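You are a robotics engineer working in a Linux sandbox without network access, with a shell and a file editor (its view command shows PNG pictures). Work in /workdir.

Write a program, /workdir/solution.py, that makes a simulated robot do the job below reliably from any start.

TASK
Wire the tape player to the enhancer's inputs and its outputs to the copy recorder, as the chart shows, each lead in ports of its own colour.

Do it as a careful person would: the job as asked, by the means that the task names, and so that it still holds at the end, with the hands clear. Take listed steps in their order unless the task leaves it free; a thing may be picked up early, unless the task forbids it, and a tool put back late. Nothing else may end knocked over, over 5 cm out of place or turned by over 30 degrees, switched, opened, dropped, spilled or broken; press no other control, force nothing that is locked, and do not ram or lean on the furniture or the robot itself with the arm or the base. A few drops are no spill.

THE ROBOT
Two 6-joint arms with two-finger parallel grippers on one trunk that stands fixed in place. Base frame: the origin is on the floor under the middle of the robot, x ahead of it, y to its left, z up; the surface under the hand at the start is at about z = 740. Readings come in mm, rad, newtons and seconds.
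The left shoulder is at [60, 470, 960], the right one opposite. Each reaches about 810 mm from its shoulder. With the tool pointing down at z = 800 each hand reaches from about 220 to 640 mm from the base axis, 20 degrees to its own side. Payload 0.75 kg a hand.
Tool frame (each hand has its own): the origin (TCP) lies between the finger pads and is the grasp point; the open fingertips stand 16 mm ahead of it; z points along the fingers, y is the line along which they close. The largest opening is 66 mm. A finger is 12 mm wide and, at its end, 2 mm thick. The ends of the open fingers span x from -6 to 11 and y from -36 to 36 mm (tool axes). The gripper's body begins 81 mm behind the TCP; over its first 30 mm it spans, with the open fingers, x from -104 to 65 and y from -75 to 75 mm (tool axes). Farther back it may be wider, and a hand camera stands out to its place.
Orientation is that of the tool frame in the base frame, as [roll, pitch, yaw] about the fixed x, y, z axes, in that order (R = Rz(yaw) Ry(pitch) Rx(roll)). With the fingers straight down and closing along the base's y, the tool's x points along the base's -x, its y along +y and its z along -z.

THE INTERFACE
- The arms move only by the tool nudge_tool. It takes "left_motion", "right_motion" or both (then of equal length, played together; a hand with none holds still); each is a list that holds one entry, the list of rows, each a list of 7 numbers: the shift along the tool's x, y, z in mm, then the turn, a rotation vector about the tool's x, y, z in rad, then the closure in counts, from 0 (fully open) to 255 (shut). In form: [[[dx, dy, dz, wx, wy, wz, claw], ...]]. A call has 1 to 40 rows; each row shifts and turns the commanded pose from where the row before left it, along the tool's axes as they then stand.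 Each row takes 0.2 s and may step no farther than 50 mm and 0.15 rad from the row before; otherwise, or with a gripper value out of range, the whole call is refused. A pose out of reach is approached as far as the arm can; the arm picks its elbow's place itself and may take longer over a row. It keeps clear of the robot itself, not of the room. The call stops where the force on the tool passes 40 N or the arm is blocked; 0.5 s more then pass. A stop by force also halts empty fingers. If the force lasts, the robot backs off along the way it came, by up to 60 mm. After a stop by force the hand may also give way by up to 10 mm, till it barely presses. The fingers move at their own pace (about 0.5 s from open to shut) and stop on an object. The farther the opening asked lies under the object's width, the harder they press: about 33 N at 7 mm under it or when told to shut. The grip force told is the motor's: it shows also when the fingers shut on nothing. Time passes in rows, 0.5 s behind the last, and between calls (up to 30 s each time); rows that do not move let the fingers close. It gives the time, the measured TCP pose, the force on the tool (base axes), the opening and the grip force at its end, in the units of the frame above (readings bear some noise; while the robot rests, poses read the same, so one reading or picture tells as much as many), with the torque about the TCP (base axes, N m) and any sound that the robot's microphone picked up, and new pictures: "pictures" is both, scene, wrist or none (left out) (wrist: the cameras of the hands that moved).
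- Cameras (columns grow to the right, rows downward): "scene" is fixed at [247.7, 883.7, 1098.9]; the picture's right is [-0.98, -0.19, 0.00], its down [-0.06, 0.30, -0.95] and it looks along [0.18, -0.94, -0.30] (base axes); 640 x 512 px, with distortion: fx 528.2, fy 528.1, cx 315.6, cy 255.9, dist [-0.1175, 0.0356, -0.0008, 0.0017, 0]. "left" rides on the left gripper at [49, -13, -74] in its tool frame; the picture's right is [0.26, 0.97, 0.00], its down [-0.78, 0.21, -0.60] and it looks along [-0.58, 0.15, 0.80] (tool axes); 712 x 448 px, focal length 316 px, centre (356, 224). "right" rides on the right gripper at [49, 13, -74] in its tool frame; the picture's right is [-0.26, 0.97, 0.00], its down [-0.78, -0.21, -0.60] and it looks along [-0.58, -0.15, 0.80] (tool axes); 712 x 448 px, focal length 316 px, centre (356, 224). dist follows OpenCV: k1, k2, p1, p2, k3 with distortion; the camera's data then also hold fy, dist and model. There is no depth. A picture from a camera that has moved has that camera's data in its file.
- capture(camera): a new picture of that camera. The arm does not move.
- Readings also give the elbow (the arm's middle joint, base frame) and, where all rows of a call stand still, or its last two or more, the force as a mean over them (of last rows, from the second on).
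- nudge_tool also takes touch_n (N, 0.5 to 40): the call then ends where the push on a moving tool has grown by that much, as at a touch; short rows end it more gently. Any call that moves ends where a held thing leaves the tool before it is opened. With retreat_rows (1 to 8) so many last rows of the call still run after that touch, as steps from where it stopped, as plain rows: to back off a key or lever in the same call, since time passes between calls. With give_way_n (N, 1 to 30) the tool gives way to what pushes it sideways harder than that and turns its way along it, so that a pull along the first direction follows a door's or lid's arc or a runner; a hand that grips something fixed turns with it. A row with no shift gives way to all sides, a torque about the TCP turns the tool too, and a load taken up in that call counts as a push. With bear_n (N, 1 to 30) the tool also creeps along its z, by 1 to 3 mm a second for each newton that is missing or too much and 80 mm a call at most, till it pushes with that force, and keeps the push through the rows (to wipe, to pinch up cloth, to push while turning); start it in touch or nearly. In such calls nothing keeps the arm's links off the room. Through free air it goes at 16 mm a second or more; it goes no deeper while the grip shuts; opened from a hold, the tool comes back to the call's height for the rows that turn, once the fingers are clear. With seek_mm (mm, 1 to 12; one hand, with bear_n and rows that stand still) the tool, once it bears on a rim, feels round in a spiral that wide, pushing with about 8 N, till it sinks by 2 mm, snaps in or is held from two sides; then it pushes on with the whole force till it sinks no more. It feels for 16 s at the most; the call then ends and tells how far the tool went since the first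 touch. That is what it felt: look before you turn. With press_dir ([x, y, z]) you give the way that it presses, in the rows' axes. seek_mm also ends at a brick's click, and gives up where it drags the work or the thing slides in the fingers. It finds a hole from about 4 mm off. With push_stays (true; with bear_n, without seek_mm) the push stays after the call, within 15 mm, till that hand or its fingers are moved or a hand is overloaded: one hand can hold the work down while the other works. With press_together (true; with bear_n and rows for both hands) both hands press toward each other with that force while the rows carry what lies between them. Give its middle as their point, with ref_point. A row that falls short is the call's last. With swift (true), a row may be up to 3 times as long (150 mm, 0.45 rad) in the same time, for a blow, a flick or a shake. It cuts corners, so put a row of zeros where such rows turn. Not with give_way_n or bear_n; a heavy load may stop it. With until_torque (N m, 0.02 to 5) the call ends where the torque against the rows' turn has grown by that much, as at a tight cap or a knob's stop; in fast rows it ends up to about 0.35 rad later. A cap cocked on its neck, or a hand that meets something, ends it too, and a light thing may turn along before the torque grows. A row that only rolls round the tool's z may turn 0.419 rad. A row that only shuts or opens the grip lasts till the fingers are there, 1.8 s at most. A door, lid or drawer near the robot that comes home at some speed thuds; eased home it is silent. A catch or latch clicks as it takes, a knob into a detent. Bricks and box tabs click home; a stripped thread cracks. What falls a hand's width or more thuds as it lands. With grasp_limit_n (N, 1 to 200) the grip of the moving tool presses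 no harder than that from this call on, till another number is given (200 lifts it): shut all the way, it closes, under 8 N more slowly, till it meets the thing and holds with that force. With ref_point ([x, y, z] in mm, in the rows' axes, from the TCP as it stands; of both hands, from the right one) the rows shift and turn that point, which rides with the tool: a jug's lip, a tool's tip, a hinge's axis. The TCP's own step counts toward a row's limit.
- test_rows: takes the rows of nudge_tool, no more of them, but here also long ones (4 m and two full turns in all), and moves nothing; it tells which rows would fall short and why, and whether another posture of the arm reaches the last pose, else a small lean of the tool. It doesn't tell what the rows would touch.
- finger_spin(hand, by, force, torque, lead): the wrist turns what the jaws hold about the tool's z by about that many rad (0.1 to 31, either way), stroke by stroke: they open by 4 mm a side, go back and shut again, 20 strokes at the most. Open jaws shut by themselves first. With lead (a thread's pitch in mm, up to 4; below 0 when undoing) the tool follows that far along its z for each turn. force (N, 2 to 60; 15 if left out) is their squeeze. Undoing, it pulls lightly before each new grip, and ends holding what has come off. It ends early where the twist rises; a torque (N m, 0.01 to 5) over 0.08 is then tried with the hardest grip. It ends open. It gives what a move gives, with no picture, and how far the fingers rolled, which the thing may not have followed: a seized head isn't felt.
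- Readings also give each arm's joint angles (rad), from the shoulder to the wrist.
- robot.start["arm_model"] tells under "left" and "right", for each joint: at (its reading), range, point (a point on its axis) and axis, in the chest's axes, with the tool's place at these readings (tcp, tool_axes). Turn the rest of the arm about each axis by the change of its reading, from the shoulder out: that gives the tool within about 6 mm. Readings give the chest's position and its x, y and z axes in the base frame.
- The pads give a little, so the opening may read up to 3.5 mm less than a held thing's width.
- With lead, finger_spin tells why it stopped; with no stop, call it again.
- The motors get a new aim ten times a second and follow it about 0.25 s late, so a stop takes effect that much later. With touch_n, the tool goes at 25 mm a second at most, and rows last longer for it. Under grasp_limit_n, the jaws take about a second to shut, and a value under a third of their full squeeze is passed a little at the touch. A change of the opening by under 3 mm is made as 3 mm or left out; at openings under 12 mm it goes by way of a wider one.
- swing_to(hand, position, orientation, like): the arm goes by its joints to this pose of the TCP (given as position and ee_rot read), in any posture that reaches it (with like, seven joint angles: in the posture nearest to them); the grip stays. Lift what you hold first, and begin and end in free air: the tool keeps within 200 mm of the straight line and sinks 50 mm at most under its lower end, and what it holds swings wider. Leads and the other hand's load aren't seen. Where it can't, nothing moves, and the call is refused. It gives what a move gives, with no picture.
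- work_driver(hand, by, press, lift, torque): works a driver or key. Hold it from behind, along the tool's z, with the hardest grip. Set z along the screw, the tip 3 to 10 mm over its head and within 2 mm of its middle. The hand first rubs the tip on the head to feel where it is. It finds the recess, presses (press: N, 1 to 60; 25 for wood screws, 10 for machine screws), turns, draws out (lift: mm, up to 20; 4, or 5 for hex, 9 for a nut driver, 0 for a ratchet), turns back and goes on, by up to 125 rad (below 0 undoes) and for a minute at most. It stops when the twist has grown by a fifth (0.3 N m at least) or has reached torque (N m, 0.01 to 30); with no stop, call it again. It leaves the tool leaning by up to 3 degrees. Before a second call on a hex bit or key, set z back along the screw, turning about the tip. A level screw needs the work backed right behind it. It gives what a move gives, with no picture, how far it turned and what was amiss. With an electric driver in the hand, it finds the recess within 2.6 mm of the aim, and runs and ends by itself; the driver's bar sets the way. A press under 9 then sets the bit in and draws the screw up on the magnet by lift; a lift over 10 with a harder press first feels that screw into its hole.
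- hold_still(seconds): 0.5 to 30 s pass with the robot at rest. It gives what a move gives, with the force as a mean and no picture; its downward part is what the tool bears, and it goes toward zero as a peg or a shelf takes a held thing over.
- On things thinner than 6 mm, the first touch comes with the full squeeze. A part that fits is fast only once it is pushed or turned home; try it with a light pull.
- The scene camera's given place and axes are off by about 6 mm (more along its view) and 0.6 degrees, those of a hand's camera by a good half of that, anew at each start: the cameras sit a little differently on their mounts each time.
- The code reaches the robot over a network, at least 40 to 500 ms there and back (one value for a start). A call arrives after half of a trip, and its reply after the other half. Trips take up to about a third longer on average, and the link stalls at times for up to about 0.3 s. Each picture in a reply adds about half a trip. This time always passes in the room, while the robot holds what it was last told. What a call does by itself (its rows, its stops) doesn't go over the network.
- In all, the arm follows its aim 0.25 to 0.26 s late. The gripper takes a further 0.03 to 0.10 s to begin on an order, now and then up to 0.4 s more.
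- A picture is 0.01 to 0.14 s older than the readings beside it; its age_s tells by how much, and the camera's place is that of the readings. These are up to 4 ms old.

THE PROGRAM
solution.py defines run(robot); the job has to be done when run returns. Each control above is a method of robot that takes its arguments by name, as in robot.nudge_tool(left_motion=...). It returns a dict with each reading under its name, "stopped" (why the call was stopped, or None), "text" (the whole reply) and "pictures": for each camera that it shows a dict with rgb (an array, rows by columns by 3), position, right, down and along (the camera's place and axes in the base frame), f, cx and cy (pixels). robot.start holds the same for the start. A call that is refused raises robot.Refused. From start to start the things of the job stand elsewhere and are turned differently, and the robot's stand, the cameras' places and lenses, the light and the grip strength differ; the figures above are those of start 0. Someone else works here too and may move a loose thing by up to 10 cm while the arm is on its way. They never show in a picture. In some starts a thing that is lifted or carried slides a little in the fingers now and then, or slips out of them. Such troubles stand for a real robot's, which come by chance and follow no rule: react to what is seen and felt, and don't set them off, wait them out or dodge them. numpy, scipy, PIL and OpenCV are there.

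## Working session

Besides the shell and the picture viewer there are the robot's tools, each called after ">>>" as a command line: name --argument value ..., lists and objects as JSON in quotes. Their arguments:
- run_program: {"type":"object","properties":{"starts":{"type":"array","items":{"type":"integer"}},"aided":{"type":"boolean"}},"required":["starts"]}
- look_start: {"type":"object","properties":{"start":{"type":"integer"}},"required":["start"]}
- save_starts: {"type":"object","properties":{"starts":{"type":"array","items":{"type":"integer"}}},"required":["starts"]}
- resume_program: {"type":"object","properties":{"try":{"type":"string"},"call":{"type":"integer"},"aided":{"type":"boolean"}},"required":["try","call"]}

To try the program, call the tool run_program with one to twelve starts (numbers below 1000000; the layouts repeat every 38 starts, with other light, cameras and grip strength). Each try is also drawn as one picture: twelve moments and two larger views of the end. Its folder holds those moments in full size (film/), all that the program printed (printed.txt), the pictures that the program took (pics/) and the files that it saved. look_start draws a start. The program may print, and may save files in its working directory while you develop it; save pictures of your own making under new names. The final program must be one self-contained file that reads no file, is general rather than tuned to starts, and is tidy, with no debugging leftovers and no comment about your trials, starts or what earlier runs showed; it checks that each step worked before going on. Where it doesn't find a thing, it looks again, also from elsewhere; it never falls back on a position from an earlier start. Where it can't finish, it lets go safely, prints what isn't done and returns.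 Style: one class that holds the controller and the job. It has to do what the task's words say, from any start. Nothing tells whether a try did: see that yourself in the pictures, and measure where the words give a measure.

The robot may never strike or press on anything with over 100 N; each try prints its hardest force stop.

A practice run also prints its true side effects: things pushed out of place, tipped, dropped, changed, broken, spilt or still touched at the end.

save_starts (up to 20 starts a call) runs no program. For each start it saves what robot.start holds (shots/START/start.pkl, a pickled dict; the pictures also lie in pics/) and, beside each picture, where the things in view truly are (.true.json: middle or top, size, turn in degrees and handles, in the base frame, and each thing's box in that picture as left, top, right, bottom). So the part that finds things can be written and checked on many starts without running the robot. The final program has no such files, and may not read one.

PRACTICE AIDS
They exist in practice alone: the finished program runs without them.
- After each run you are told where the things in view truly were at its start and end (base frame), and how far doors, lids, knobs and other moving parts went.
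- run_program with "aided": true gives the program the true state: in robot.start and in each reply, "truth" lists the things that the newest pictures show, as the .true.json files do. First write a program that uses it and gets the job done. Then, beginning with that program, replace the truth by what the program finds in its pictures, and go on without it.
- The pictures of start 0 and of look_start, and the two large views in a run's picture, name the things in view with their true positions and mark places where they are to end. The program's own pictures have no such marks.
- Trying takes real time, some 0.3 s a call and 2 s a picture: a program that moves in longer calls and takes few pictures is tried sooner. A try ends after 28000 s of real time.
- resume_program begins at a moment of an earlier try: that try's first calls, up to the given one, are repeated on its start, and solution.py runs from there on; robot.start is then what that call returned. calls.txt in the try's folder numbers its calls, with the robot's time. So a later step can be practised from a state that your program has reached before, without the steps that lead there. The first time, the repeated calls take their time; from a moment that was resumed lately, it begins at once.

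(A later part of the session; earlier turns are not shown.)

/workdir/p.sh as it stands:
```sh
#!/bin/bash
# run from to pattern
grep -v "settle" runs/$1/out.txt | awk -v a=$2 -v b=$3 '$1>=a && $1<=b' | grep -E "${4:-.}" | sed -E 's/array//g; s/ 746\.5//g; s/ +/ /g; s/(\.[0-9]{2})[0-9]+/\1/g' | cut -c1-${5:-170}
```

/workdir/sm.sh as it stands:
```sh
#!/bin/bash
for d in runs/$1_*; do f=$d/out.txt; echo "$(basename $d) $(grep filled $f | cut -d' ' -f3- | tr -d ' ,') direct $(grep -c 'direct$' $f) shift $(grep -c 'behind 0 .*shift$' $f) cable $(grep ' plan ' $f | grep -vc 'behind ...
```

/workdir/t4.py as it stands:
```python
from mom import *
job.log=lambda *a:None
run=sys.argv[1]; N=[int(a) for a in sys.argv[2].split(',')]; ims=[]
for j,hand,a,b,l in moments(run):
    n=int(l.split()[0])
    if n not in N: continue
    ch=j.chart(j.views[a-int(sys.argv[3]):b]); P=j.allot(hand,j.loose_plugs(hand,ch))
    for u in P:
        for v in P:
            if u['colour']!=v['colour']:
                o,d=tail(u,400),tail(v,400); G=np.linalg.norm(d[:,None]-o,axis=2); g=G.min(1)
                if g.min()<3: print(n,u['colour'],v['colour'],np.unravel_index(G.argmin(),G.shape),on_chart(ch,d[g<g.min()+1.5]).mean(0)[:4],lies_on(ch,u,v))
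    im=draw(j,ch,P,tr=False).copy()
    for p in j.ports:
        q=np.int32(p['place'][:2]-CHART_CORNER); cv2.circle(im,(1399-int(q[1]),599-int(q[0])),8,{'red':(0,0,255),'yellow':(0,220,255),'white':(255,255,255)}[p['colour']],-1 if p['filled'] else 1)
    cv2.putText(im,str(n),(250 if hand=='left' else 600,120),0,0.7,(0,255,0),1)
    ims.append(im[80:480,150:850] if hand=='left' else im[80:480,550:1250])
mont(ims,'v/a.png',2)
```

>>> run_program --starts '[49,52,58,60,61,62,63,64,65,66,67,68]'

```text
start 49: the program ran to its end; ended at 1285 s after 603 calls; force stops 0; side effects: none; picture: runs/027_start49/film.png
truly, at the start (base frame, mm): red lead middle [297.0, 277.0, 742.0]; red plug middle [306.0, 450.0, 746.0], turned 162.0 degrees; red plug middle [274.0, 103.0, 746.0], turned 163.0 degrees; yellow lead middle [394.0, 300.0, 742.0]; yellow plug middle [408.0, 472.0, 746.0], turned 157.0 degrees; yellow plug middle [364.0, 127.0, 746.0], turned 162.0 degrees; white lead middle [458.0, 250.0, 742.0]; white plug middle [480.0, 421.0, 746.0], turned 152.0 degrees; white plug middle [418.0, 79.0, 746.0], turned 161.0 degrees; white lead middle [341.0, -133.0, 742.0]; white plug middle [321.0, 41.0, 746.0], turned 16.0 degrees; white plug middle [347.0, -306.0, 746.0], turned 16.0 degrees; red lead middle [389.0, -156.0, 742.0]; red plug middle [370.0, 18.0, 746.0], turned 16.0 degrees; red plug middle [393.0, -329.0, 746.0], turned 16.0 degrees; yellow lead middle [481.0, -170.0, 742.0]
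truly, at the end (base frame, mm): red lead middle [531.0, 201.0, 811.0]; red plug middle [529.0, 313.0, 790.0], turned 93.0 degrees; red plug middle [582.0, 96.0, 801.0], turned 176.0 degrees; yellow lead middle [523.0, 268.0, 806.0]; yellow plug middle [523.0, 402.0, 790.0], turned 93.0 degrees; yellow plug middle [580.0, 141.0, 801.0], turned 179.0 degrees; white lead middle [535.0, 260.0, 817.0]; white plug middle [526.0, 358.0, 790.0], turned 93.0 degrees; white plug middle [578.0, 186.0, 801.0], turned -176.0 degrees; white lead middle [531.0, -161.0, 803.0]; white plug middle [590.0, -54.0, 801.0], turned 6.0 degrees; white plug middle [534.0, -277.0, 790.0], turned 92.0 degrees; red lead middle [532.0, -101.0, 811.0]; red plug middle [588.0, -9.0, 801.0], turned 10.0 degrees; red plug middle [531.0, -188.0, 790.0], turned 96.0 degrees; yellow lead middle [528.0, -100.0, 810.0]

start 52: the program ran to its end; ended at 1480 s after 848 calls; force stops 2, the hardest at 42 N; side effects: none; picture: runs/027_start52/film.png
truly, at the start (base frame, mm): red lead middle [341.0, 193.0, 742.0]; red plug middle [354.0, 365.0, 746.0], turned 158.0 degrees; red plug middle [318.0, 21.0, 747.0], turned -95.0 degrees; yellow lead middle [349.0, 47.0, 742.0]; yellow plug middle [392.0, 214.0, 746.0], turned 147.0 degrees; yellow plug middle [291.0, -119.0, 746.0], turned 153.0 degrees; white lead middle [469.0, 114.0, 742.0]; white plug middle [491.0, 286.0, 746.0], turned 152.0 degrees; white plug middle [431.0, -57.0, 746.0], turned 162.0 degrees; white lead middle [347.0, -323.0, 742.0]; white plug middle [350.0, -148.0, 746.0], turned 8.0 degrees; white plug middle [330.0, -495.0, 746.0], turned 9.0 degrees; red lead middle [426.0, -304.0, 742.0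]; red plug middle [391.0, -139.0, 746.0], turned 45.0 degrees; red plug middle [509.0, -466.0, 746.0], turned 35.0 degrees; yellow lead middle [494.0, -227.0, 742.0]
truly, at the end (base frame, mm): red lead middle [530.0, 52.0, 813.0]; red plug middle [521.0, 163.0, 790.0], turned 93.0 degrees; red plug middle [585.0, -51.0, 801.0], turned 150.0 degrees; yellow lead middle [529.0, 117.0, 804.0]; yellow plug middle [514.0, 252.0, 790.0], turned 94.0 degrees; yellow plug middle [589.0, -6.0, 801.0], turned 164.0 degrees; white lead middle [526.0, 113.0, 793.0]; white plug middle [518.0, 208.0, 790.0], turned 92.0 degrees; white plug middle [594.0, 38.0, 801.0], turned 172.0 degrees; white lead middle [518.0, -322.0, 801.0]; white plug middle [571.0, -201.0, 801.0], turned -22.0 degrees; white plug middle [532.0, -429.0, 790.0], turned 92.0 degrees; red lead middle [520.0, -257.0, 812.0]; red plug middle [575.0, -156.0, 801.0], turned -5.0 degrees; red plug middle [531.0, -339.0, 790.0], turned 92.0 degrees; yellow lead middle [527.0, -248.0, 801.0]

start 58: the program ran to its end; ended at 1263 s after 648 calls; force stops 0; side effects: none; picture: runs/027_start58/film.png
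truly, at the start (base frame, mm): red lead middle [351.0, 209.0, 742.0]; red plug middle [312.0, 378.0, 746.0], turned 177.0 degrees; red plug middle [375.0, 36.0, 746.0], turned 179.0 degrees; yellow lead middle [484.0, 34.0, 743.0]; yellow plug middle [431.0, 201.0, 746.0], turned -163.0 degrees; yellow plug middle [523.0, -138.0, 746.0], turned -175.0 degrees; white lead middle [460.0, 144.0, 742.0]; white plug middle [455.0, 316.0, 746.0], turned 161.0 degrees; white plug middle [449.0, -31.0, 746.0], turned 174.0 degrees; white lead middle [363.0, -249.0, 743.0]; white plug middle [371.0, -77.0, 746.0], turned 171.0 degrees; white plug middle [345.0, -421.0, 746.0], turned 8.0 degrees; red lead middle [313.0, -215.0, 743.0]; red plug middle [310.0, -41.0, 746.0], turned 8.0 degrees; red plug middle [294.0, -387.0, 746.0], turned 166.0 degrees; yellow lead middle [439.0, -307.0, 742.0]
truly, at the end (base frame, mm): red lead middle [531.0, 58.0, 806.0]; red plug middle [592.0, -50.0, 801.0], turned 158.0 degrees; yellow lead middle [518.0, 126.0, 805.0]; yellow plug middle [521.0, 253.0, 790.0], turned 91.0 degrees; yellow plug middle [590.0, -5.0, 801.0], turned 56.0 degrees; white lead middle [522.0, 113.0, 798.0]; white plug middle [588.0, 40.0, 801.0], turned 176.0 degrees; white lead middle [531.0, -307.0, 816.0]; white plug middle [598.0, -200.0, 801.0], turned -20.0 degrees; white plug middle [523.0, -421.0, 790.0], turned 89.0 degrees; red lead middle [530.0, -243.0, 807.0]; red plug middle [596.0, -155.0, 801.0], turned -10.0 degrees; red plug middle [524.0, -331.0, 790.0], turned 90.0 degrees; yellow lead middle [529.0, -239.0, 815.0]; yellow plug middle [594.0, -110.0, 801.0], turned 3.0 degrees; yellow plug middle [522.0, -376.0, 790.0], turned 90.0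 degrees

start 60: the program ran to its end; ended at 1830 s after 1020 calls; force stops 0; side effects: none; picture: runs/027_start60/film.png
truly, at the start (base frame, mm): red lead middle [382.0, 215.0, 743.0]; red plug middle [423.0, 386.0, 746.0], turned 152.0 degrees; red plug middle [335.0, 46.0, 746.0], turned 166.0 degrees; yellow lead middle [345.0, 100.0, 743.0]; yellow plug middle [381.0, 266.0, 746.0], turned 164.0 degrees; yellow plug middle [296.0, -67.0, 746.0], turned 159.0 degrees; white lead middle [497.0, 159.0, 742.0]; white plug middle [464.0, 329.0, 746.0], turned 170.0 degrees; white plug middle [513.0, -15.0, 746.0], turned 180.0 degrees; white lead middle [342.0, -257.0, 742.0]; white plug middle [343.0, -82.0, 746.0], turned 9.0 degrees; white plug middle [328.0, -429.0, 746.0], turned 10.0 degrees; red lead middle [424.0, -252.0, 742.0]; red plug middle [421.0, -77.0, 746.0], turned 11.0 degrees; red plug middle [414.0, -425.0, 746.0], turned 11.0 degrees; yellow lead middle [508.0, -306.0, 742.0]
truly, at the end (base frame, mm): red lead middle [506.0, 83.0, 782.0]; red plug middle [519.0, 165.0, 790.0], turned 89.0 degrees; red plug middle [503.0, -16.0, 747.0], turned 25.0 degrees; yellow lead middle [522.0, 117.0, 811.0]; yellow plug middle [517.0, 255.0, 790.0], turned 91.0 degrees; yellow plug middle [589.0, -11.0, 801.0], turned 140.0 degrees; white lead middle [526.0, 113.0, 800.0]; white plug middle [518.0, 210.0, 790.0], turned 88.0 degrees; white plug middle [589.0, 34.0, 801.0], turned 180.0 degrees; white lead middle [533.0, -316.0, 817.0]; white plug middle [589.0, -206.0, 801.0], turned -11.0 degrees; white plug middle [530.0, -429.0, 790.0], turned 89.0 degrees; red lead middle [532.0, -252.0, 809.0]; red plug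 middle [589.0, -161.0, 801.0], turned -16.0 degrees; red plug middle [531.0, -339.0, 790.0], turned 90.0 degrees; yellow lead middle [530.0, -249.0, 808.0]

start 61: the program ran to its end; ended at 3316 s after 1479 calls; force stops 0; side effects: none; picture: runs/027_start61/film.png
truly, at the start (base frame, mm): red lead middle [227.0, 141.0, 744.0]; red plug middle [236.0, 314.0, 746.0], turned 174.0 degrees; red plug middle [203.0, -31.0, 747.0], turned -163.0 degrees; yellow lead middle [268.0, 58.0, 744.0]; yellow plug middle [292.0, 226.0, 747.0], turned -176.0 degrees; yellow plug middle [235.0, -114.0, 746.0], turned 161.0 degrees; white lead middle [377.0, 12.0, 742.0]; white plug middle [345.0, 182.0, 746.0], turned 170.0 degrees; white plug middle [393.0, -163.0, 746.0], turned 180.0 degrees; white lead middle [240.0, -389.0, 742.0]; white plug middle [222.0, -215.0, 746.0], turned 16.0 degrees; white plug middle [244.0, -563.0, 746.0], turned 17.0 degrees; red lead middle [303.0, -349.0, 743.0]; red plug middle [289.0, -177.0, 747.0], turned -77.0 degrees; red plug middle [307.0, -520.0, 746.0], turned 20.0 degrees; yellow lead middle [332.0, -280.0, 744.0]
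truly, at the end (base frame, mm): red lead middle [552.0, 214.0, 802.0]; red plug middle [395.0, 144.0, 748.0], turned -109.0 degrees; red plug middle [647.0, 284.0, 748.0], turned 46.0 degrees; yellow lead middle [354.0, 568.0, 767.0]; yellow plug middle [260.0, 575.0, 747.0], turned 111.0 degrees; white lead middle [402.0, 198.0, 809.0]; white plug middle [461.0, -3.0, 802.0], turned 175.0 degrees; white lead middle [425.0, -367.0, 815.0]; white plug middle [469.0, -244.0, 801.0], turned -4.0 degrees; white plug middle [430.0, -492.0, 790.0], turned 89.0 degrees; red lead middle [392.0, -300.0, 791.0]; red plug middle [467.0, -199.0, 802.0], turned -167.0 degrees; red plug middle [431.0, -403.0, 790.0], turned -89.0 degrees; yellow lead middle [423.0, -241.0, 810.0]; yellow plug middle [463.0, -50.0, 801.0], turned -5.0 degrees; yellow plug middle [431.0, -447.0, 790.0], turned 87.0 degrees

start 62: the program ran to its end; ended at 1398 s after 740 calls; force stops 1, the hardest at 40 N; side effects: none; picture: runs/027_start62/film.png
truly, at the start (base frame, mm): red lead middle [239.0, 308.0, 742.0]; red plug middle [209.0, 479.0, 746.0], turned 175.0 degrees; red plug middle [256.0, 134.0, 746.0], turned 171.0 degrees; yellow lead middle [257.0, 205.0, 743.0]; yellow plug middle [312.0, 370.0, 746.0], turned 151.0 degrees; yellow plug middle [210.0, 37.0, 746.0], turned 157.0 degrees; white lead middle [345.0, 219.0, 742.0]; white plug middle [354.0, 392.0, 746.0], turned 156.0 degrees; white plug middle [319.0, 46.0, 746.0], turned 166.0 degrees; white lead middle [244.0, -225.0, 742.0]; white plug middle [229.0, -50.0, 746.0], turned 14.0 degrees; white plug middle [244.0, -398.0, 746.0], turned 15.0 degrees; red lead middle [315.0, -214.0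, 744.0]; red plug middle [325.0, -39.0, 746.0], turned 6.0 degrees; red plug middle [288.0, -385.0, 746.0], turned 167.0 degrees; yellow lead middle [362.0, -248.0, 743.0]
truly, at the end (base frame, mm): red lead middle [413.0, 156.0, 811.0]; red plug middle [437.0, 265.0, 790.0], turned 89.0 degrees; red plug middle [441.0, 48.0, 801.0], turned 172.0 degrees; yellow lead middle [407.0, 216.0, 793.0]; yellow plug middle [437.0, 355.0, 790.0], turned 89.0 degrees; yellow plug middle [441.0, 93.0, 801.0], turned 167.0 degrees; white lead middle [418.0, 212.0, 817.0]; white plug middle [437.0, 310.0, 790.0], turned 89.0 degrees; white plug middle [441.0, 138.0, 801.0], turned 170.0 degrees; white lead middle [404.0, -215.0, 815.0]; white plug middle [441.0, -102.0, 801.0], turned 9.0 degrees; white plug middle [419.0, -333.0, 790.0], turned 88.0 degrees; red lead middle [410.0, -150.0, 811.0]; red plug middle [441.0, -57.0, 801.0], turned -6.0 degrees; red plug middle [425.0, -244.0, 790.0], turned 88.0 degrees; yellow lead middle [401.0, -147.0, 814.0]

start 63: the program ran to its end; ended at 1048 s after 637 calls; force stops 0; side effects: none; picture: runs/027_start63/film.png
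truly, at the start (base frame, mm): red lead middle [305.0, 213.0, 742.0]; red plug middle [304.0, 386.0, 746.0], turned 165.0 degrees; red plug middle [292.0, 39.0, 746.0], turned 166.0 degrees; yellow lead middle [435.0, 219.0, 745.0]; yellow plug middle [426.0, 389.0, 746.0], turned 177.0 degrees; yellow plug middle [431.0, 52.0, 746.0], turned 175.0 degrees; white lead middle [483.0, 150.0, 743.0]; white plug middle [486.0, 319.0, 747.0], turned -171.0 degrees; white plug middle [463.0, -22.0, 746.0], turned 167.0 degrees; white lead middle [332.0, -209.0, 743.0]; white plug middle [301.0, -36.0, 746.0], turned 35.0 degrees; white plug middle [346.0, -381.0, 746.0], turned 10.0 degrees; red lead middle [407.0, -275.0, 743.0]; red plug middle [382.0, -102.0, 746.0], turned 16.0 degrees; red plug middle [417.0, -448.0, 746.0], turned 19.0 degrees; yellow lead middle [430.0, -212.0, 748.0]
truly, at the end (base frame, mm): red lead middle [518.0, 101.0, 814.0]; red plug middle [529.0, 216.0, 790.0], turned 88.0 degrees; red plug middle [561.0, -11.0, 801.0], turned 163.0 degrees; yellow lead middle [519.0, 170.0, 804.0]; yellow plug middle [528.0, 306.0, 790.0], turned 89.0 degrees; yellow plug middle [565.0, 34.0, 801.0], turned 178.0 degrees; white lead middle [532.0, 161.0, 805.0]; white plug middle [528.0, 261.0, 790.0], turned 91.0 degrees; white plug middle [569.0, 79.0, 801.0], turned 170.0 degrees; white lead middle [496.0, -267.0, 804.0]; white plug middle [547.0, -160.0, 801.0], turned -18.0 degrees; white plug middle [516.0, -387.0, 790.0], turned 84.0 degrees; red lead middle [521.0, -205.0, 810.0]; red plug middle [551.0, -115.0, 801.0], turned -20.0 degrees; red plug middle [526.0, -298.0, 790.0], turned 84.0 degrees; yellow lead middle [529.0, -219.0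, 811.0]

start 64: the program ran to its end; ended at 1439 s after 750 calls; force stops 0; side effects: none; picture: runs/027_start64/film.png
truly, at the start (base frame, mm): red lead middle [281.0, 167.0, 742.0]; red plug middle [286.0, 340.0, 746.0], turned 162.0 degrees; red plug middle [262.0, -7.0, 746.0], turned 164.0 degrees; yellow lead middle [366.0, 189.0, 743.0]; yellow plug middle [360.0, 361.0, 746.0], turned 1.0 degrees; yellow plug middle [363.0, 14.0, 746.0], turned 173.0 degrees; white lead middle [410.0, 210.0, 743.0]; white plug middle [402.0, 382.0, 746.0], turned 166.0 degrees; white plug middle [402.0, 35.0, 746.0], turned 27.0 degrees; white lead middle [244.0, -276.0, 742.0]; white plug middle [235.0, -102.0, 746.0], turned 12.0 degrees; white plug middle [240.0, -450.0, 746.0], turned 13.0 degrees; red lead middle [361.0, -272.0, 742.0]; red plug middle [368.0, -97.0, 746.0], turned 8.0 degrees; red plug middle [342.0, -444.0, 746.0], turned 8.0 degrees; yellow lead middle [425.0, -252.0, 742.0]
truly, at the end (base frame, mm): red lead middle [468.0, 97.0, 819.0]; red plug middle [465.0, 216.0, 790.0], turned 85.0 degrees; red plug middle [514.0, -13.0, 801.0], turned 152.0 degrees; yellow lead middle [456.0, 171.0, 807.0]; yellow plug middle [465.0, 306.0, 790.0], turned 90.0 degrees; yellow plug middle [515.0, 32.0, 801.0], turned -145.0 degrees; white lead middle [455.0, 159.0, 808.0]; white plug middle [465.0, 261.0, 790.0], turned 90.0 degrees; white plug middle [517.0, 77.0, 801.0], turned 177.0 degrees; white lead middle [466.0, -271.0, 815.0]; white plug middle [511.0, -163.0, 801.0], turned 0.0 degrees; white plug middle [474.0, -384.0, 790.0], turned 89.0 degrees; red lead middle [472.0, -211.0, 815.0]; red plug middle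 [512.0, -118.0, 801.0], turned 12.0 degrees; red plug middle [475.0, -295.0, 790.0], turned 90.0 degrees; yellow lead middle [467.0, -205.0, 807.0]

start 65: the program ran to its end; ended at 2614 s after 1310 calls; force stops 0; side effects: none; picture: runs/027_start65/film.png
truly, at the start (base frame, mm): red lead middle [238.0, 270.0, 742.0]; red plug middle [218.0, 442.0, 746.0], turned 170.0 degrees; red plug middle [245.0, 95.0, 746.0], turned 173.0 degrees; yellow lead middle [234.0, 222.0, 745.0]; yellow plug middle [263.0, 389.0, 747.0], turned 178.0 degrees; white lead middle [382.0, 278.0, 742.0]; white plug middle [348.0, 448.0, 746.0], turned 171.0 degrees; white plug middle [400.0, 104.0, 746.0], turned -180.0 degrees; white lead middle [231.0, -241.0, 742.0]; white plug middle [255.0, -68.0, 746.0], turned 1.0 degrees; white plug middle [193.0, -410.0, 746.0], turned 2.0 degrees; red lead middle [287.0, -249.0, 742.0]; red plug middle [314.0, -76.0, 746.0], turned 1.0 degrees; red plug middle [248.0, -418.0, 746.0], turned 1.0 degrees; yellow lead middle [387.0, -224.0, 742.0]; yellow plug middle [367.0, -50.0, 746.0], turned 19.0 degrees
truly, at the end (base frame, mm): red lead middle [423.0, 142.0, 795.0]; red plug middle [431.0, 263.0, 790.0], turned 91.0 degrees; red plug middle [492.0, 33.0, 801.0], turned 172.0 degrees; yellow lead middle [362.0, 253.0, 763.0]; yellow plug middle [430.0, 353.0, 790.0], turned 90.0 degrees; yellow plug middle [363.0, 122.0, 757.0], turned -106.0 degrees; white lead middle [438.0, 206.0, 814.0]; white plug middle [431.0, 308.0, 790.0], turned 89.0 degrees; white plug middle [488.0, 123.0, 801.0], turned 178.0 degrees; white lead middle [434.0, -222.0, 818.0]; white plug middle [498.0, -117.0, 801.0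], turned 13.0 degrees; white plug middle [425.0, -338.0, 790.0], turned 89.0 degrees; red lead middle [435.0, -160.0, 812.0]; red plug middle [496.0, -72.0, 801.0], turned 5.0 degrees; red plug middle [431.0, -249.0, 790.0], turned 103.0 degrees; yellow lead middle [432.0, -158.0, 809.0]

start 66: the program ran to its end; ended at 1396 s after 818 calls; force stops 0; side effects: none; picture: runs/027_start66/film.png
truly, at the start (base frame, mm): red lead middle [343.0, 198.0, 742.0]; red plug middle [320.0, 370.0, 746.0], turned 172.0 degrees; red plug middle [352.0, 24.0, 746.0], turned 174.0 degrees; yellow lead middle [410.0, 199.0, 742.0]; yellow plug middle [392.0, 371.0, 746.0], turned 168.0 degrees; yellow plug middle [412.0, 24.0, 746.0], turned 173.0 degrees; white lead middle [535.0, 215.0, 742.0]; white plug middle [508.0, 41.0, 746.0], turned 165.0 degrees; white lead middle [309.0, -336.0, 742.0]; white plug middle [283.0, -163.0, 746.0], turned 18.0 degrees; white plug middle [322.0, -509.0, 746.0], turned 19.0 degrees; red lead middle [414.0, -343.0, 742.0]; red plug middle [418.0, -168.0, 746.0], turned 9.0 degrees; red plug middle [398.0, -515.0, 746.0], turned 9.0 degrees; yellow lead middle [480.0, -260.0, 742.0]; yellow plug middle [460.0, -86.0, 746.0], turned 19.0 degrees
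truly, at the end (base frame, mm): red lead middle [537.0, 52.0, 811.0]; red plug middle [537.0, 165.0, 790.0], turned 89.0 degrees; red plug middle [585.0, -59.0, 801.0], turned 142.0 degrees; yellow lead middle [532.0, 121.0, 801.0]; yellow plug middle [537.0, 255.0, 790.0], turned 89.0 degrees; yellow plug middle [586.0, -14.0, 801.0], turned 164.0 degrees; white lead middle [546.0, 113.0, 804.0]; white plug middle [537.0, 210.0, 790.0], turned 90.0 degrees; white plug middle [588.0, 30.0, 801.0], turned -175.0 degrees; white lead middle [523.0, -311.0, 800.0]; white plug middle [516.0, -422.0, 790.0], turned 85.0 degrees; red lead middle [524.0, -252.0, 799.0]; red plug middle [581.0, -165.0, 801.0], turned -4.0 degrees; red plug middle [524.0, -333.0, 790.0], turned 86.0 degrees; yellow lead middle [526.0, -238.0, 808.0]; yellow plug middle [583.0, -120.0, 801.0], turned -2.0 degrees

start 67: the program ran to its end; ended at 5203 s after 1998 calls; force stops 0; side effects: none; picture: runs/027_start67/film.png
truly, at the start (base frame, mm): red lead middle [302.0, 157.0, 742.0]; red plug middle [302.0, 330.0, 746.0], turned 165.0 degrees; red plug middle [288.0, -17.0, 746.0], turned 166.0 degrees; yellow lead middle [391.0, 101.0, 742.0]; yellow plug middle [365.0, 272.0, 746.0], turned 171.0 degrees; yellow plug middle [403.0, -74.0, 746.0], turned 176.0 degrees; white lead middle [524.0, 216.0, 742.0]; white plug middle [575.0, 390.0, 746.0], turned 124.0 degrees; white plug middle [507.0, 49.0, 746.0], turned 157.0 degrees; white lead middle [468.0, -211.0, 744.0]; white plug middle [492.0, -21.0, 746.0], turned 71.0 degrees; white plug middle [364.0, -345.0, 747.0], turned -112.0 degrees; red lead middle [372.0, -252.0, 744.0]; red plug middle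 [366.0, -78.0, 746.0], turned 1.0 degrees; red plug middle [364.0, -424.0, 746.0], turned -1.0 degrees; yellow lead middle [455.0, -312.0, 744.0]
truly, at the end (base frame, mm): red lead middle [415.0, 158.0, 776.0]; red plug middle [531.0, 156.0, 790.0], turned 89.0 degrees; red plug middle [322.0, 162.0, 747.0], turned -148.0 degrees; yellow lead middle [514.0, 113.0, 806.0]; yellow plug middle [530.0, 245.0, 790.0], turned 90.0 degrees; yellow plug middle [610.0, -11.0, 801.0], turned 178.0 degrees; white lead middle [453.0, 54.0, 772.0]; white plug middle [530.0, 200.0, 790.0], turned 91.0 degrees; white plug middle [465.0, -76.0, 747.0], turned 148.0 degrees; white lead middle [526.0, -309.0, 812.0]; white plug middle [601.0, -206.0, 801.0], turned -21.0 degrees; white plug middle [523.0, -423.0, 790.0], turned 90.0 degrees; red lead middle [530.0, -247.0, 803.0]; red plug middle [603.0, -161.0, 801.0], turned -14.0 degrees; red plug middle [523.0, -333.0, 790.0], turned 90.0 degrees; yellow lead middle [532.0, -246.0, 814.0]

start 68: the program ran to its end; ended at 1265 s after 661 calls; force stops 0; side effects: none; picture: runs/027_start68/film.png
truly, at the start (base frame, mm): red lead middle [260.0, 103.0, 742.0]; red plug middle [279.0, 275.0, 746.0], turned 158.0 degrees; yellow lead middle [326.0, 177.0, 742.0]; yellow plug middle [304.0, 344.0, 746.0], turned 138.0 degrees; yellow plug middle [294.0, -3.0, 746.0], turned 166.0 degrees; white lead middle [451.0, 112.0, 742.0]; white plug middle [426.0, 285.0, 746.0], turned 99.0 degrees; white plug middle [472.0, -60.0, 746.0], turned 180.0 degrees; white lead middle [280.0, -294.0, 742.0]; white plug middle [261.0, -120.0, 746.0], turned 15.0 degrees; white plug middle [284.0, -467.0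, 746.0], turned 16.0 degrees; red lead middle [403.0, -247.0, 742.0]; red plug middle [352.0, -80.0, 746.0], turned 28.0 degrees; red plug middle [441.0, -416.0, 746.0], turned 27.0 degrees; yellow lead middle [446.0, -175.0, 744.0]; yellow plug middle [434.0, 2.0, 746.0], turned 16.0 degrees
truly, at the end (base frame, mm): red lead middle [473.0, 94.0, 814.0]; red plug middle [464.0, 205.0, 790.0], turned 91.0 degrees; red plug middle [533.0, -10.0, 801.0], turned 176.0 degrees; yellow lead middle [471.0, 164.0, 806.0]; yellow plug middle [460.0, 295.0, 790.0], turned 92.0 degrees; yellow plug middle [533.0, 35.0, 801.0], turned 176.0 degrees; white lead middle [478.0, 158.0, 811.0]; white plug middle [462.0, 250.0, 790.0], turned 91.0 degrees; white plug middle [533.0, 80.0, 801.0], turned 177.0 degrees; white lead middle [460.0, -265.0, 809.0]; white plug middle [533.0, -160.0, 801.0], turned -6.0 degrees; white plug middle [487.0, -385.0, 790.0], turned 90.0 degrees; red lead middle [487.0, -206.0, 802.0]; red plug middle [533.0, -115.0, 801.0], turned -1.0 degrees; red plug middle [487.0, -295.0, 790.0], turned 90.0 degrees; yellow lead middle [476.0, -199.0, 811.0]
```

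```bash
cd /workdir; ./sm.sh 027; for n in 60 61 65 67; do cat runs/027_start$n/printed.txt | head -5; done; ./p.sh 027_start60 0 760 " plan|draw|blocks|spot|push|!" 150
```

```text
027_start49 [111111111111] direct 12 shift 1 cable 0 pushes 17 snaps 12 noplan 0 0 
027_start52 [111111111111] direct 14 shift 8 cable 1 pushes 16 snaps 12 noplan 0 0 493 ! ['stopped in row 4 (right hand): the force on the tool passe 554 ! ['stopped in row 4 (right hand): the force on the tool passe 
027_start58 [111111111111] direct 12 shift 4 cable 0 pushes 14 snaps 12 noplan 0 0 
027_start60 [111110111111] direct 21 shift 9 cable 1 pushes 12 snaps 11 noplan 0 0 
027_start61 [111110011111] direct 11 shift 14 cable 1 pushes 17 snaps 10 noplan 7 0 607 ! ['heard: pop, thud'] 
027_start62 [111111111111] direct 12 shift 4 cable 2 pushes 18 snaps 12 noplan 0 0 145 ! ['stopped in row 4 (left hand): the force on the tool passed 196 ! ['stopped in row 7 (left hand): the held thing left the tool 
027_start63 [111111111111] direct 13 shift 4 cable 0 pushes 13 snaps 12 noplan 0 0 
027_start64 [111111111111] direct 12 shift 4 cable 0 pushes 16 snaps 12 noplan 0 0 
027_start65 [111101111111] direct 14 shift 15 cable 2 pushes 14 snaps 11 noplan 0 0 
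027_start66 [111111111111] direct 12 shift 4 cable 0 pushes 29 snaps 12 noplan 0 0 
027_start67 [111010111111] direct 18 shift 36 cable 3 pushes 12 snaps 10 noplan 0 0 
027_start68 [111111111111] direct 12 shift 5 cable 0 pushes 15 snaps 12 noplan 0 0 
66 blocks [('red', ([338.2, 46.8,]), 'yellow', ([382.2, 265.6,]))]
66 plan left white enh [516.4 -11.9] 38.0 behind 0 30 0 shift
78 blocks [('red', ([337.6, 47.3,]), 'yellow', ([381.6, 265.6,]))]
78 plan left white enh [515.8 -11.2] 28.4 behind 0 30 0 shift
109 blocks [('red', ([337.5, 47.2,]), 'yellow', ([381.7, 265.3,]))]
109 plan left white enh [516.5 -12.3] 21.6 behind 38 15 10 shift
121 spot 16.89 [460.1 -16.3] -90 -92 1
135 blocks [('red', ([337.6, 47.3,]), 'yellow', ([381.4, 265.9,]))]
135 plan left red deck [421.5 387.5] 16.8 behind 0 40 0 direct
158 push [([ 1. , -0.5, 3. ]), 3.0, 5.5, 8.5, 10.8, 11.5, 15.5] [ 1.1 -0.4 15.5] 16 [-18.5, 2.5, -0.1] ['heard: snap']
171 blocks [('red', ([327.9, 37. ,]), 'yellow', ([383.7, 256.9,]))]
171 plan left red enh [327.9 37. ] 7.8 behind 0 10 0 shift
181 spot 13.73 [385.1 -46.3] -90 -101 15
195 blocks [('red', ([381.5, -52.9,]), 'yellow', ([381.9, 251.7,]))]
195 plan left white deck [464.2 330.5] 7.8 behind 0 -20 0 shift
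205 spot 16.44 [415.1 358.7] 90 110 2
219 blocks [('red', ([380.7, -52.8,]), 'yellow', ([382. , 251.6,]))]
219 plan left white deck [413.8 354.2] 11.7 behind 0 34 0 direct
243 push [([ 0.3, -1.2, 3.1]), 5.1, 6.0, 9.2, 10.3, 11.7, 14.6, 16.5] [ 0.9 -0.1 16.5] 19 [-17.4, -2.6, -1.5] ['heard: snap']
256 blocks [('red', ([381.3, -52.8,]), 'yellow', ([381.7, 251.8,]))]
256 plan left red enh [381.3 -52.8] 4.2 behind 0 20 0 shift
266 spot 14.66 [ 340.1 -106.3 ] -90 -103 1
280 plan left yellow deck [388.3 223.9] 16.3 behind 0 40 0 direct
305 push [([ 0.4, -0.1, 2.9]), 4.4, 5.7, 9.1, 10.8, 11.4, 15.8] [ 0.2 0.1 15.8] 16 [-13.1, -0.3, -2.3] ['heard: snap']
318 plan left white enh [453.5 -43.6] 1.9 behind 0 32 0 direct
343 push [([ 0.7, -1.2, 3.5]), 3.5, 4.3, 8.4, 10.3, 14.9] [ 0. -0.4 14.9] 13 [-5.0, 4.5, 14.7] ['heard: snap']
356 plan left yellow enh [315.7 -34.8] 16.5 behind 0 37 0 direct
378 push [([-2.1, 0.1, 0.7]), 4.5, 5.5, 9.2, 10.8, 11.2, 16.7] [ 0.1 0.5 16.7] 16 [-2.2, 2.1, 17.3] ['heard: snap']
391 plan right red enh [507. -39.7] 27.0 behind 0 -10 0 shift
401 spot 13.69 [460.1 -46.3] -90 -92 41
416 plan right red enh [475.1 -38.1] -9.7 behind 0 -20 -7 shift
428 spot 13.66 [445.1 -16.3] -90 -94 34
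443 plan right red enh [447.9 -20.4] -12.3 behind 0 -10 0 shift
456 spot 13.69 [460.1 -46.3] -90 -92 39
472 plan left red enh [499.9 -19.6] 18.6 behind 0 32 0 direct
483 spot 13.69 [460.1 -46.3] -90 -92 32
497 plan left red enh [499.7 -21.7] 6.6 behind 0 32 0 direct
508 spot 13.68 [460.1 -31.3] -90 -92 33
522 plan left red enh [495.8 -8.1] -5.5 behind 0 32 0 direct
533 spot 13.69 [460.1 -46.3] -90 -92 31
547 plan left red enh [502. -15.9] -17.4 behind 0 32 0 direct
558 spot 13.69 [460.1 -46.3] -90 -92 32
595 plan right yellow enh [ 524.4 -130.5 ] 35.7 behind 0 10 -7 shift
604 spot 16.47 [464.5 -61.7] 90 98 1
618 plan right yellow deck [ 494.5 -416.3 ] 43.3 behind 0 40 7 direct
645 push [([0. , 0.7, 2.7]), 4.4, 6.4, 8.7, 9.5, 9.9, 10.9, 14.6] [ 0.4 1.4 14.6] 19 [-18.4, -1.4, -1.7] ['heard: snap']
658 plan right red deck [ 422. -421.3 ] 15.9 behind 0 40 0 direct
681 push [([0. , 0.5, 3.4]), 4.4, 7.0, 9.0, 9.7, 13.4] [ 0.5 -0. 13.4] 13 [-13.5, -1.8, 0.9] ['heard: snap']
694 plan right white deck [ 336.4 -427. ] 15.5 behind 0 40 0 direct
718 push [([ 1.5, -0.4, 3. ]), 4.2, 5.7, 9.2, 10.5, 12.4, 14.9] [ 0.9 -0.4 14.9] 16 [-14.4, -1.3, -2.9] ['heard: snap']
731 plan right white enh [ 354.2 -148.4 ] 15.8 behind 0 42 0 direct
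753 push [([-0.3, 0.1, 2.2]), 3.9, 6.4, 9.3, 10.3, 15.5] [-0.6 -0.4 15.5] 13 [1.6, 0.3, 12.9] ['heard: snap']
```

```bash
cd /workdir && ./p.sh 027_start60 385 535 "" 190 | grep -v check | head -50; python3 t4.py 027_start60 318,356,391,472 4
```

```text
391 plugs 121 w(351,-82,81;80,-164;0.00) r(425,-78,89;81,-152;0.00) r(507,-39,234;19,184;0.00) w(335,-435,270;80,-183;0.00) r(422,-427,275;81,-179;0.00) y(525,-133,84;43,-207;0.00)
391 plan right red enh [507. -39.7] 27.0 behind 0 -10 0 shift
394 near 122 [(([-0.3, -1.2, 0. ]), 1, 1.22, 0.0)]
399 down [ 0.7 -0.4 0.6] [-6.1, -4.4, 7.0] [-0.1 -0.6 -0.7] [-7.2, -6.7, 4.5]
400 shut [ 2.1 -2.4 -0.6] [-5.6, -5.2, 3.2] width 11.8
401 spot 13.69 [460.1 -46.3] -90 -92 41
416 plugs 127 w(351,-82,81;79,-163;0.00) r(426,-78,89;80,-152;0.00) r(475,-38,228;23,166;0.00) w(335,-432,270;80,-183;0.00) r(421,-424,275;81,-175;0.00) y(525,-133,84;43,-207;0.00)
416 plan right red enh [475.1 -38.1] -9.7 behind 0 -20 -7 shift
419 near 128 [(([-1.6, -1.6, 0. ]), 0, 1.29, 0.0)]
425 down [-0.5 -1.1 0.4] [-5.4, -5.3, 7.8] [-0.7 -1.2 0.3] [-3.4, -3.2, 7.0]
426 shut [ 0.3 -1.9 0.4] [-1.0, -0.9, 3.1] width 11.5
428 spot 13.66 [445.1 -16.3] -90 -94 34
443 plugs 133 w(351,-82,81;79,-163;0.00) r(447,-20,205;24,154;0.00) r(424,-78,89;81,-152;0.00) w(334,-431,269;80,-181;0.00) r(420,-423,274;81,-175;0.00) y(524,-132,84;43,-205;0.00)
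443 plan right red enh [447.9 -20.4] -12.3 behind 0 -10 0 shift
446 near 134 [(([-2.2, -1.3, 0. ]), 8, 1.3, 0.0)]
453 down [-0.6 -0.1 0. ] [-4.7, -4.0, 8.5] [-0.6 -0.1 0. ] [-3.3, -3.0, 6.1]
454 shut [ 2.1 -2.8 0.7] [-1.4, -2.9, 4.0] width 11.8
456 spot 13.69 [460.1 -46.3] -90 -92 39
472 plugs 139 w(352,-82,81;80,-162;0.00) r(426,-78,89;81,-155;0.00) r(499,-19,317;5,156;0.00) r(421,-427,274;81,-177;0.00) w(334,-435,269;81,-185;0.00) y(526,-133,85;43,-208;0.00)
472 plan left red enh [499.9 -19.6] 18.6 behind 0 32 0 direct
474 near 140 [(([-0.3, 0.2, 0. ]), 0, 1.26, 0.0)]
479 down [ 0.9 -0.4 -0.5] [-7.2, 8.7, 6.5] [ 1. -0.6 -1.1] [-6.6, 7.8, 3.9]
480 shut [ 1.2 -0.9 -0.7] [-6.1, 8.1, 2.8] width 11.8
483 inspect 141 [3.9 0.5 9.2] [ 1.7 41.9] 0.79 11.5
483 seating None
483 spot 13.69 [460.1 -46.3] -90 -92 32
497 plugs 146 w(352,-82,82;79,-164;0.00) r(499,-21,313;5,162;0.00) r(426,-78,89;81,-152;0.00) r(420,-427,274;81,-175;0.00) w(334,-435,269;80,-183;0.00) y(526,-133,84;43,-207;0.00)
497 plan left red enh [499.7 -21.7] 6.6 behind 0 32 0 direct
499 near 147 [(([ 1.1, -0.6, 0. ]), -4, 1.26, 0.0)]
504 down [ 0.4 0.3 -0.4] [-8.1, 7.5, 4.9] [ 0.6 0.1 -1.1] [-4.7, 4.0, 2.1]
505 shut [-0.2 -0.6 -0.9] [-6.1, 6.7, 2.5] width 12.0
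508 inspect 148 [4.5 0.6 8.9] [ 0.4 42. ] 0.8 11.8
508 seating None
508 spot 13.68 [460.1 -31.3] -90 -92 33
522 plugs 153 w(351,-82,81;80,-163;0.00) r(425,-78,89;80,-156;0.00) r(495,-8,306;5,187;0.00) r(423,-427,274;81,-178;0.00) w(337,-435,269;81,-186;0.00) y(525,-133,84;44,-205;0.00)
522 plan left red enh [495.8 -8.1] -5.5 behind 0 32 0 direct
524 near 154 [(([-1. , -1.2, 0. ]), -3, 1.28, 0.0)]
529 down [-0.5 -0.2 -1.1] [-4.7, 4.6, 3.5] [ 0.1 -0.8 -0.8] [-7.3, 7.2, 3.9]
530 shut [ 0.2 -0.9 -0.7] [-5.4, 3.6, 1.9] width 12.0
533 inspect 155 [3.5 0.5 9.4] [ 1.5 43.3] 0.76 11.8
533 seating None
533 spot 13.69 [460.1 -46.3] -90 -92 31
318 red yellow (np.int64(222), np.int64(201)) [0.26 0.72 0.   0.  ] False
318 red white (np.int64(220), np.int64(222)) [0.3  0.   0.01 0.05] False
318 yellow red (np.int64(201), np.int64(222)) [0.24 0.68 0.   0.  ] True
318 white red (np.int64(222), np.int64(220)) [0.5  0.   0.   0.05] False
356 red yellow (np.int64(192), np.int64(161)) [0.26 0.73 0.   0.  ] False
356 yellow red (np.int64(161), np.int64(192)) [0.28 0.67 0.   0.  ] True
```

View /workdir/v/a.png

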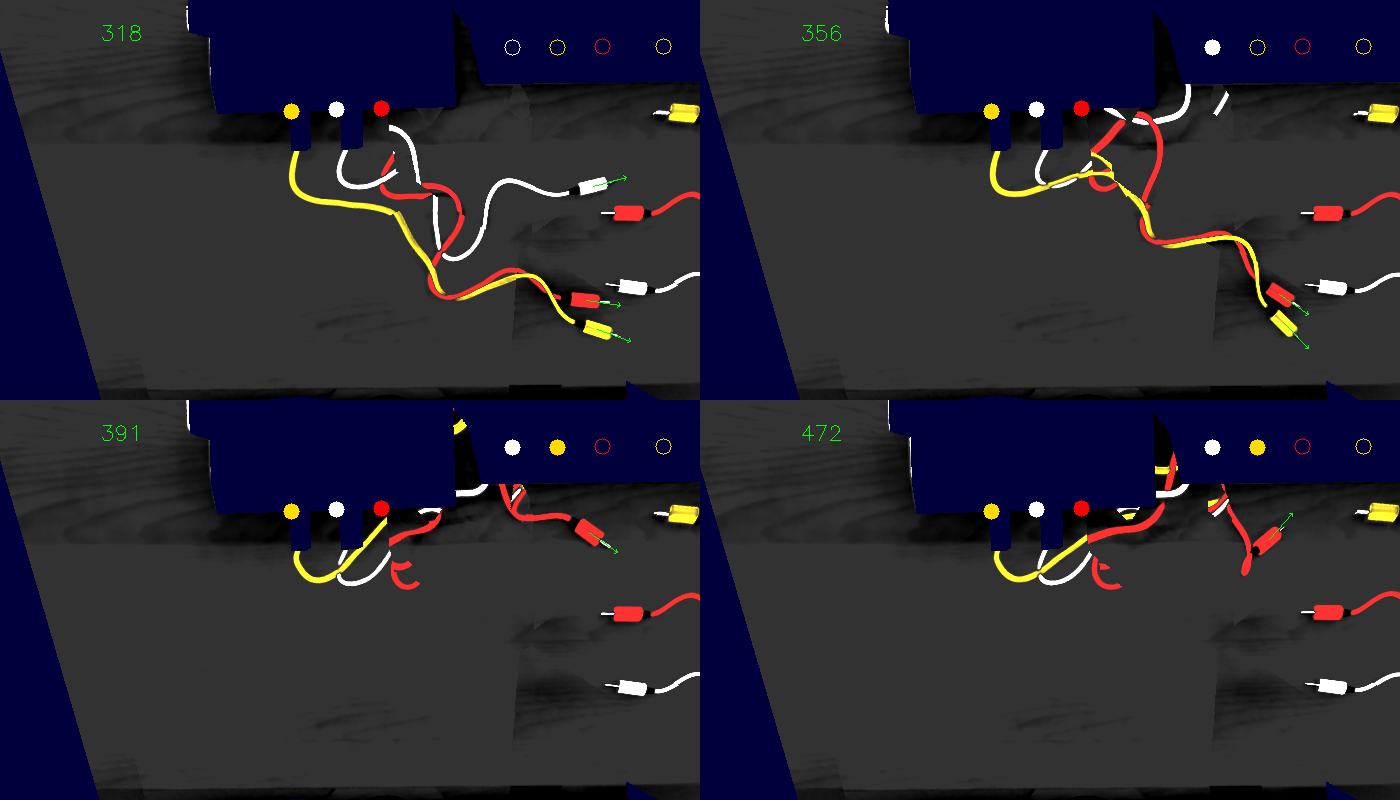

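```bash
cd /workdir && ./p.sh 027_start61 0 2000 " plan|draw|spot|push|!|check|relocate" 130 | grep -v "check .* 1 \[" | head -90
```

```text
68 plan left white deck [347.8 182.7] 38.7 behind 0 10 0 shift
77 spot 17.01 [330. 279.2] 90 96 2
91 plan left white enh [386.7 -97.5] 38.2 behind 0 30 0 shift
101 spot 16.71 [ 345. -125.8 ] -90 -89 1
115 plan left white deck [336. 248.4] 42.2 behind 0 40 0 direct
138 push [([ 0.4, -0.7, 2.7]), 3.4, 4.4, 7.3, 8.8, 9.9, 14.5] [-0.1 -1. 14.5] 16 [-15.3, -2.2, -2.6] ['heard: snap']
151 plan left yellow deck [293.8 226.4] 16.8 behind 0 40 0 direct
174 push [([1.4, 0.1, 2.9]), 5.1, 5.9, 8.7, 10.1, 10.6, 15.2] [ 1.2 0.5 15.2] 16 [-16.3, -2.4, -1.6] ['heard: snap']
187 plan left red deck [300.7 268.3] 17.2 behind 0 40 0 direct
212 push [([ 1.2, -0.3, 0.8]), 1.0, 3.5, 5.4, 8.4, 9.2, 10.4, 14.9] [-0.9 -2.3 14.9] 19 [-21.5, -0.2, 0.0] ['heard: snap']
225 plan left yellow enh [238. -82.6] 5.6 behind 0 10 -7 shift
235 spot 15.72 [270. -95.8] -90 -100 1
249 plan left red enh [199.7 -41.4] 5.1 behind 0 40 -7 shift
259 spot 15.26 [255. 159.2] -120 -162 1
273 plan left white enh [ 344.2 -123.4 ] 11.2 behind 0 32 0 direct
299 push [([-0.6, -0.2, 1.7]), 3.2, 4.0, 7.5, 9.0, 9.9, 14.0] [-0.4 -0.2 14. ] 16 [-4.7, 5.5, 19.0] ['heard: snap']
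312 plan left red enh [244.9 124.8] 3.1 behind 0 10 0 shift
322 spot 15.34 [255. 249.2] -150 -190 1
355 draw right yellow [ 333. -145. 742.] 130 0 0 80
402 draw left yellow [312. -88. 742.] 60 -15 0 100
428 plan left yellow enh [270.9 77. ] -13.0 behind 0 37 0 direct
453 push [([-1.1, 0.8, 2.7]), 2.9, 5.7, 9.1, 10.0, 14.9] [-1.5 0.7 14.9] 13 [-0.7, -1.1, 14.2] ['heard: snap']
466 plan left red enh [243.1 229.2] -10.2 behind 0 0 7 shift
477 spot 14.91 [255. 294.2] -90 -163 1
491 plan left red enh [266. 263.9] -10.8 behind 38 -15 0 shift
502 spot 14.93 [270. 309.2] -90 -166 1
516 plan left red enh [290. 318.1] -11.0 behind 0 -10 0 shift
526 spot 14.94 [285. 309.2] -90 -168 1
540 plan left red enh [286.6 302.6] -15.7 behind 0 -10 0 shift
551 spot 13.99 [345. 309.2] 0 50 4
565 plan left red enh [270.6 305.1] -20.8 behind 0 -10 0 shift
575 spot 14.96 [330. 309.2] -90 -173 1
589 plan left red enh [319.6 315.8] -23.2 behind 0 37 -7 direct
607 ! ['heard: pop, thud']
618 push [([ -32. , 245. , -474.9]), -473.0, -461.8, -465.4] [ -24.7 236.8 -465.4] 7 [2.6, -4.9, -0.9] []
628 spot 14.94 [300. 294.2] -90 -169 1
638 check 178 3 [(1, 0), (1, 0), (1, 0)]
667 no plan
673 check 196 3 [(1, 0), (1, 0), (1, 0)]
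682 relocate [[-0.2 -0.1 0.2]
682 check 200 3 [(0, 1), (0, 1), (0, 1)]
688 relocate [[-10.8 33.2 -0.1]
688 check 203 3 [(0, 1), (0, 1), (0, 1)]
716 plan right red enh [365.6 -5. ] 39.0 behind 0 10 0 shift
726 spot 16.41 [ 270. -142.6 ] 90 126 1
760 plan right white deck [ 248.3 -561. ] 5.1 behind 0 20 -14 shift
770 spot 15.82 [ 285. -562.6 ] -90 -85 1
778 check 236 2 [(0, 1), (0, 1), (0, 1)]
806 plan right white deck [ 291. -561.9 ] 11.0 behind 0 40 0 direct
828 push [([0.5, 0.1, 3.1]), 4.3, 8.0, 9.4, 10.3, 14.4] [ 0.1 0.3 14.4] 13 [-12.9, 0.2, 1.9] ['heard: snap']
861 plan right yellow deck [ 333.9 -269. ] 4.5 behind 0 10 0 shift
871 spot 15.73 [ 300. -247.6 ] -90 -112 1
905 plan right red deck [ 357.5 -346.8 ] 25.9 behind 0 40 0 direct
930 push [([0.8, 0.1, 2.3]), 4.2, 5.3, 8.1, 9.0, 10.0, 13.4] [ 0.6 0.5 13.4] 16 [-12.8, -1.2, -3.8] ['heard: snap']
963 plan right red enh [ 261.9 -112.9 ] 2.6 behind 0 0 0 shift
973 spot 16.13 [ 360. -202.6 ] 90 94 1
1007 plan right yellow deck [ 302.8 -238.2 ] 10.9 behind 0 40 0 direct
1029 push [([-0.2, -0.5, 3.9]), 5.1, 8.9, 10.2, 10.9, 15.1] [-0.3 0.2 15.1] 13 [-12.9, -0.6, 0.6] ['heard: snap']
1062 plan right white enh [ 228.9 -230. ] 5.3 behind 0 10 14 shift
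1072 spot 15.84 [ 270. -232.6 ] 90 102 1
1106 plan right white enh [ 274.1 -231.5 ] 10.7 behind 0 42 0 direct
1129 push [([-0.2, -0.7, 2.6]), 3.4, 4.6, 8.0, 9.9, 14.7] [ 0.3 -0.9 14.7] 13 [4.0, 2.1, 12.7] ['heard: snap']
1162 plan right red enh [ 363.4 -198.4 ] 4.4 behind 0 42 0 direct
1188 push [([-0.2, 0.3, 1.3]), 3.9, 4.4, 7.8, 9.9, 10.9, 12.0, 13.0, 12.9, 12.9] [-0.1 0.5 12.9] 25 [3.6, 3.9, 26.0] []
1195 push [([ 0.2, 0.8, 12.9]), 13.0, 12.9, 13.2, 13.5] [ 0.1 0.2 13.5] 28 [1.5, -0.2, 28.2] []
1202 push [([ 1.2, 0.7, 14.8]), 14.7, 15.0, 16.1, 16.4] [ 1.4 -0.5 16.4] 28 [3.9, 2.7, 24.5] []
1222 push [([-0.3, -0.7, 1.1]), 2.0, 3.9, 6.1, 8.6, 10.8, 12.7, 13.6, 13.7, 13.8] [-0.3 0.1 13.8] 25 [2.8, 2.4, 26.0] []
1229 push [([ 0.3, 0.2, 14.1]), 13.8, 13.7, 14.3, 14.2] [-0.1 0.3 14.2] 28 [4.7, 0.9, 25.8] []
1236 push [([ 0.4, 0.7, 13.7]), 13.9, 14.4, 14.7, 14.6] [-0.1 0.2 14.6] 28 [5.5, 3.2, 26.2] []
1251 push [([ 1.3, -1. , 3.6]), 5.3, 9.4, 10.7, 11.4, 14.4] [ 0.9 -1.8 14.4] 13 [-3.5, -2.9, 17.5] ['heard: snap']
1260 relocate [[-5.6 -2.5 -0.2]]
1260 check 378 3 [(0, 1), (1, 0), (1, 0)]
1288 no plan
1318 no plan
1324 check 410 3 [(1, 0), (1, 0), (1, 0)]
1330 relocate [[0.8 0.4 0. ]]
1330 check 413 3 [(0, 1), (1, 0), (1, 0)]
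1335 check 415 2 [(1, 0), (1, 0), (0, 0)]
1363 no plan
1367 check 431 2 [(1, 0), (1, 0), (0, 0)]
1395 no plan
1401 check 448 3 [(1, 0), (1, 0), (1, 0)]
1405 check 450 2 [(1, 0), (1, 0), (0, 0)]
1436 no plan
1466 no plan
1472 check 483 3 [(1, 0), (1, 0), (1, 0)]
1478 relocate [[1. 0.1 0. ]]
1478 check 486 3 [(0, 1), (1, 0), (1, 0)]
```

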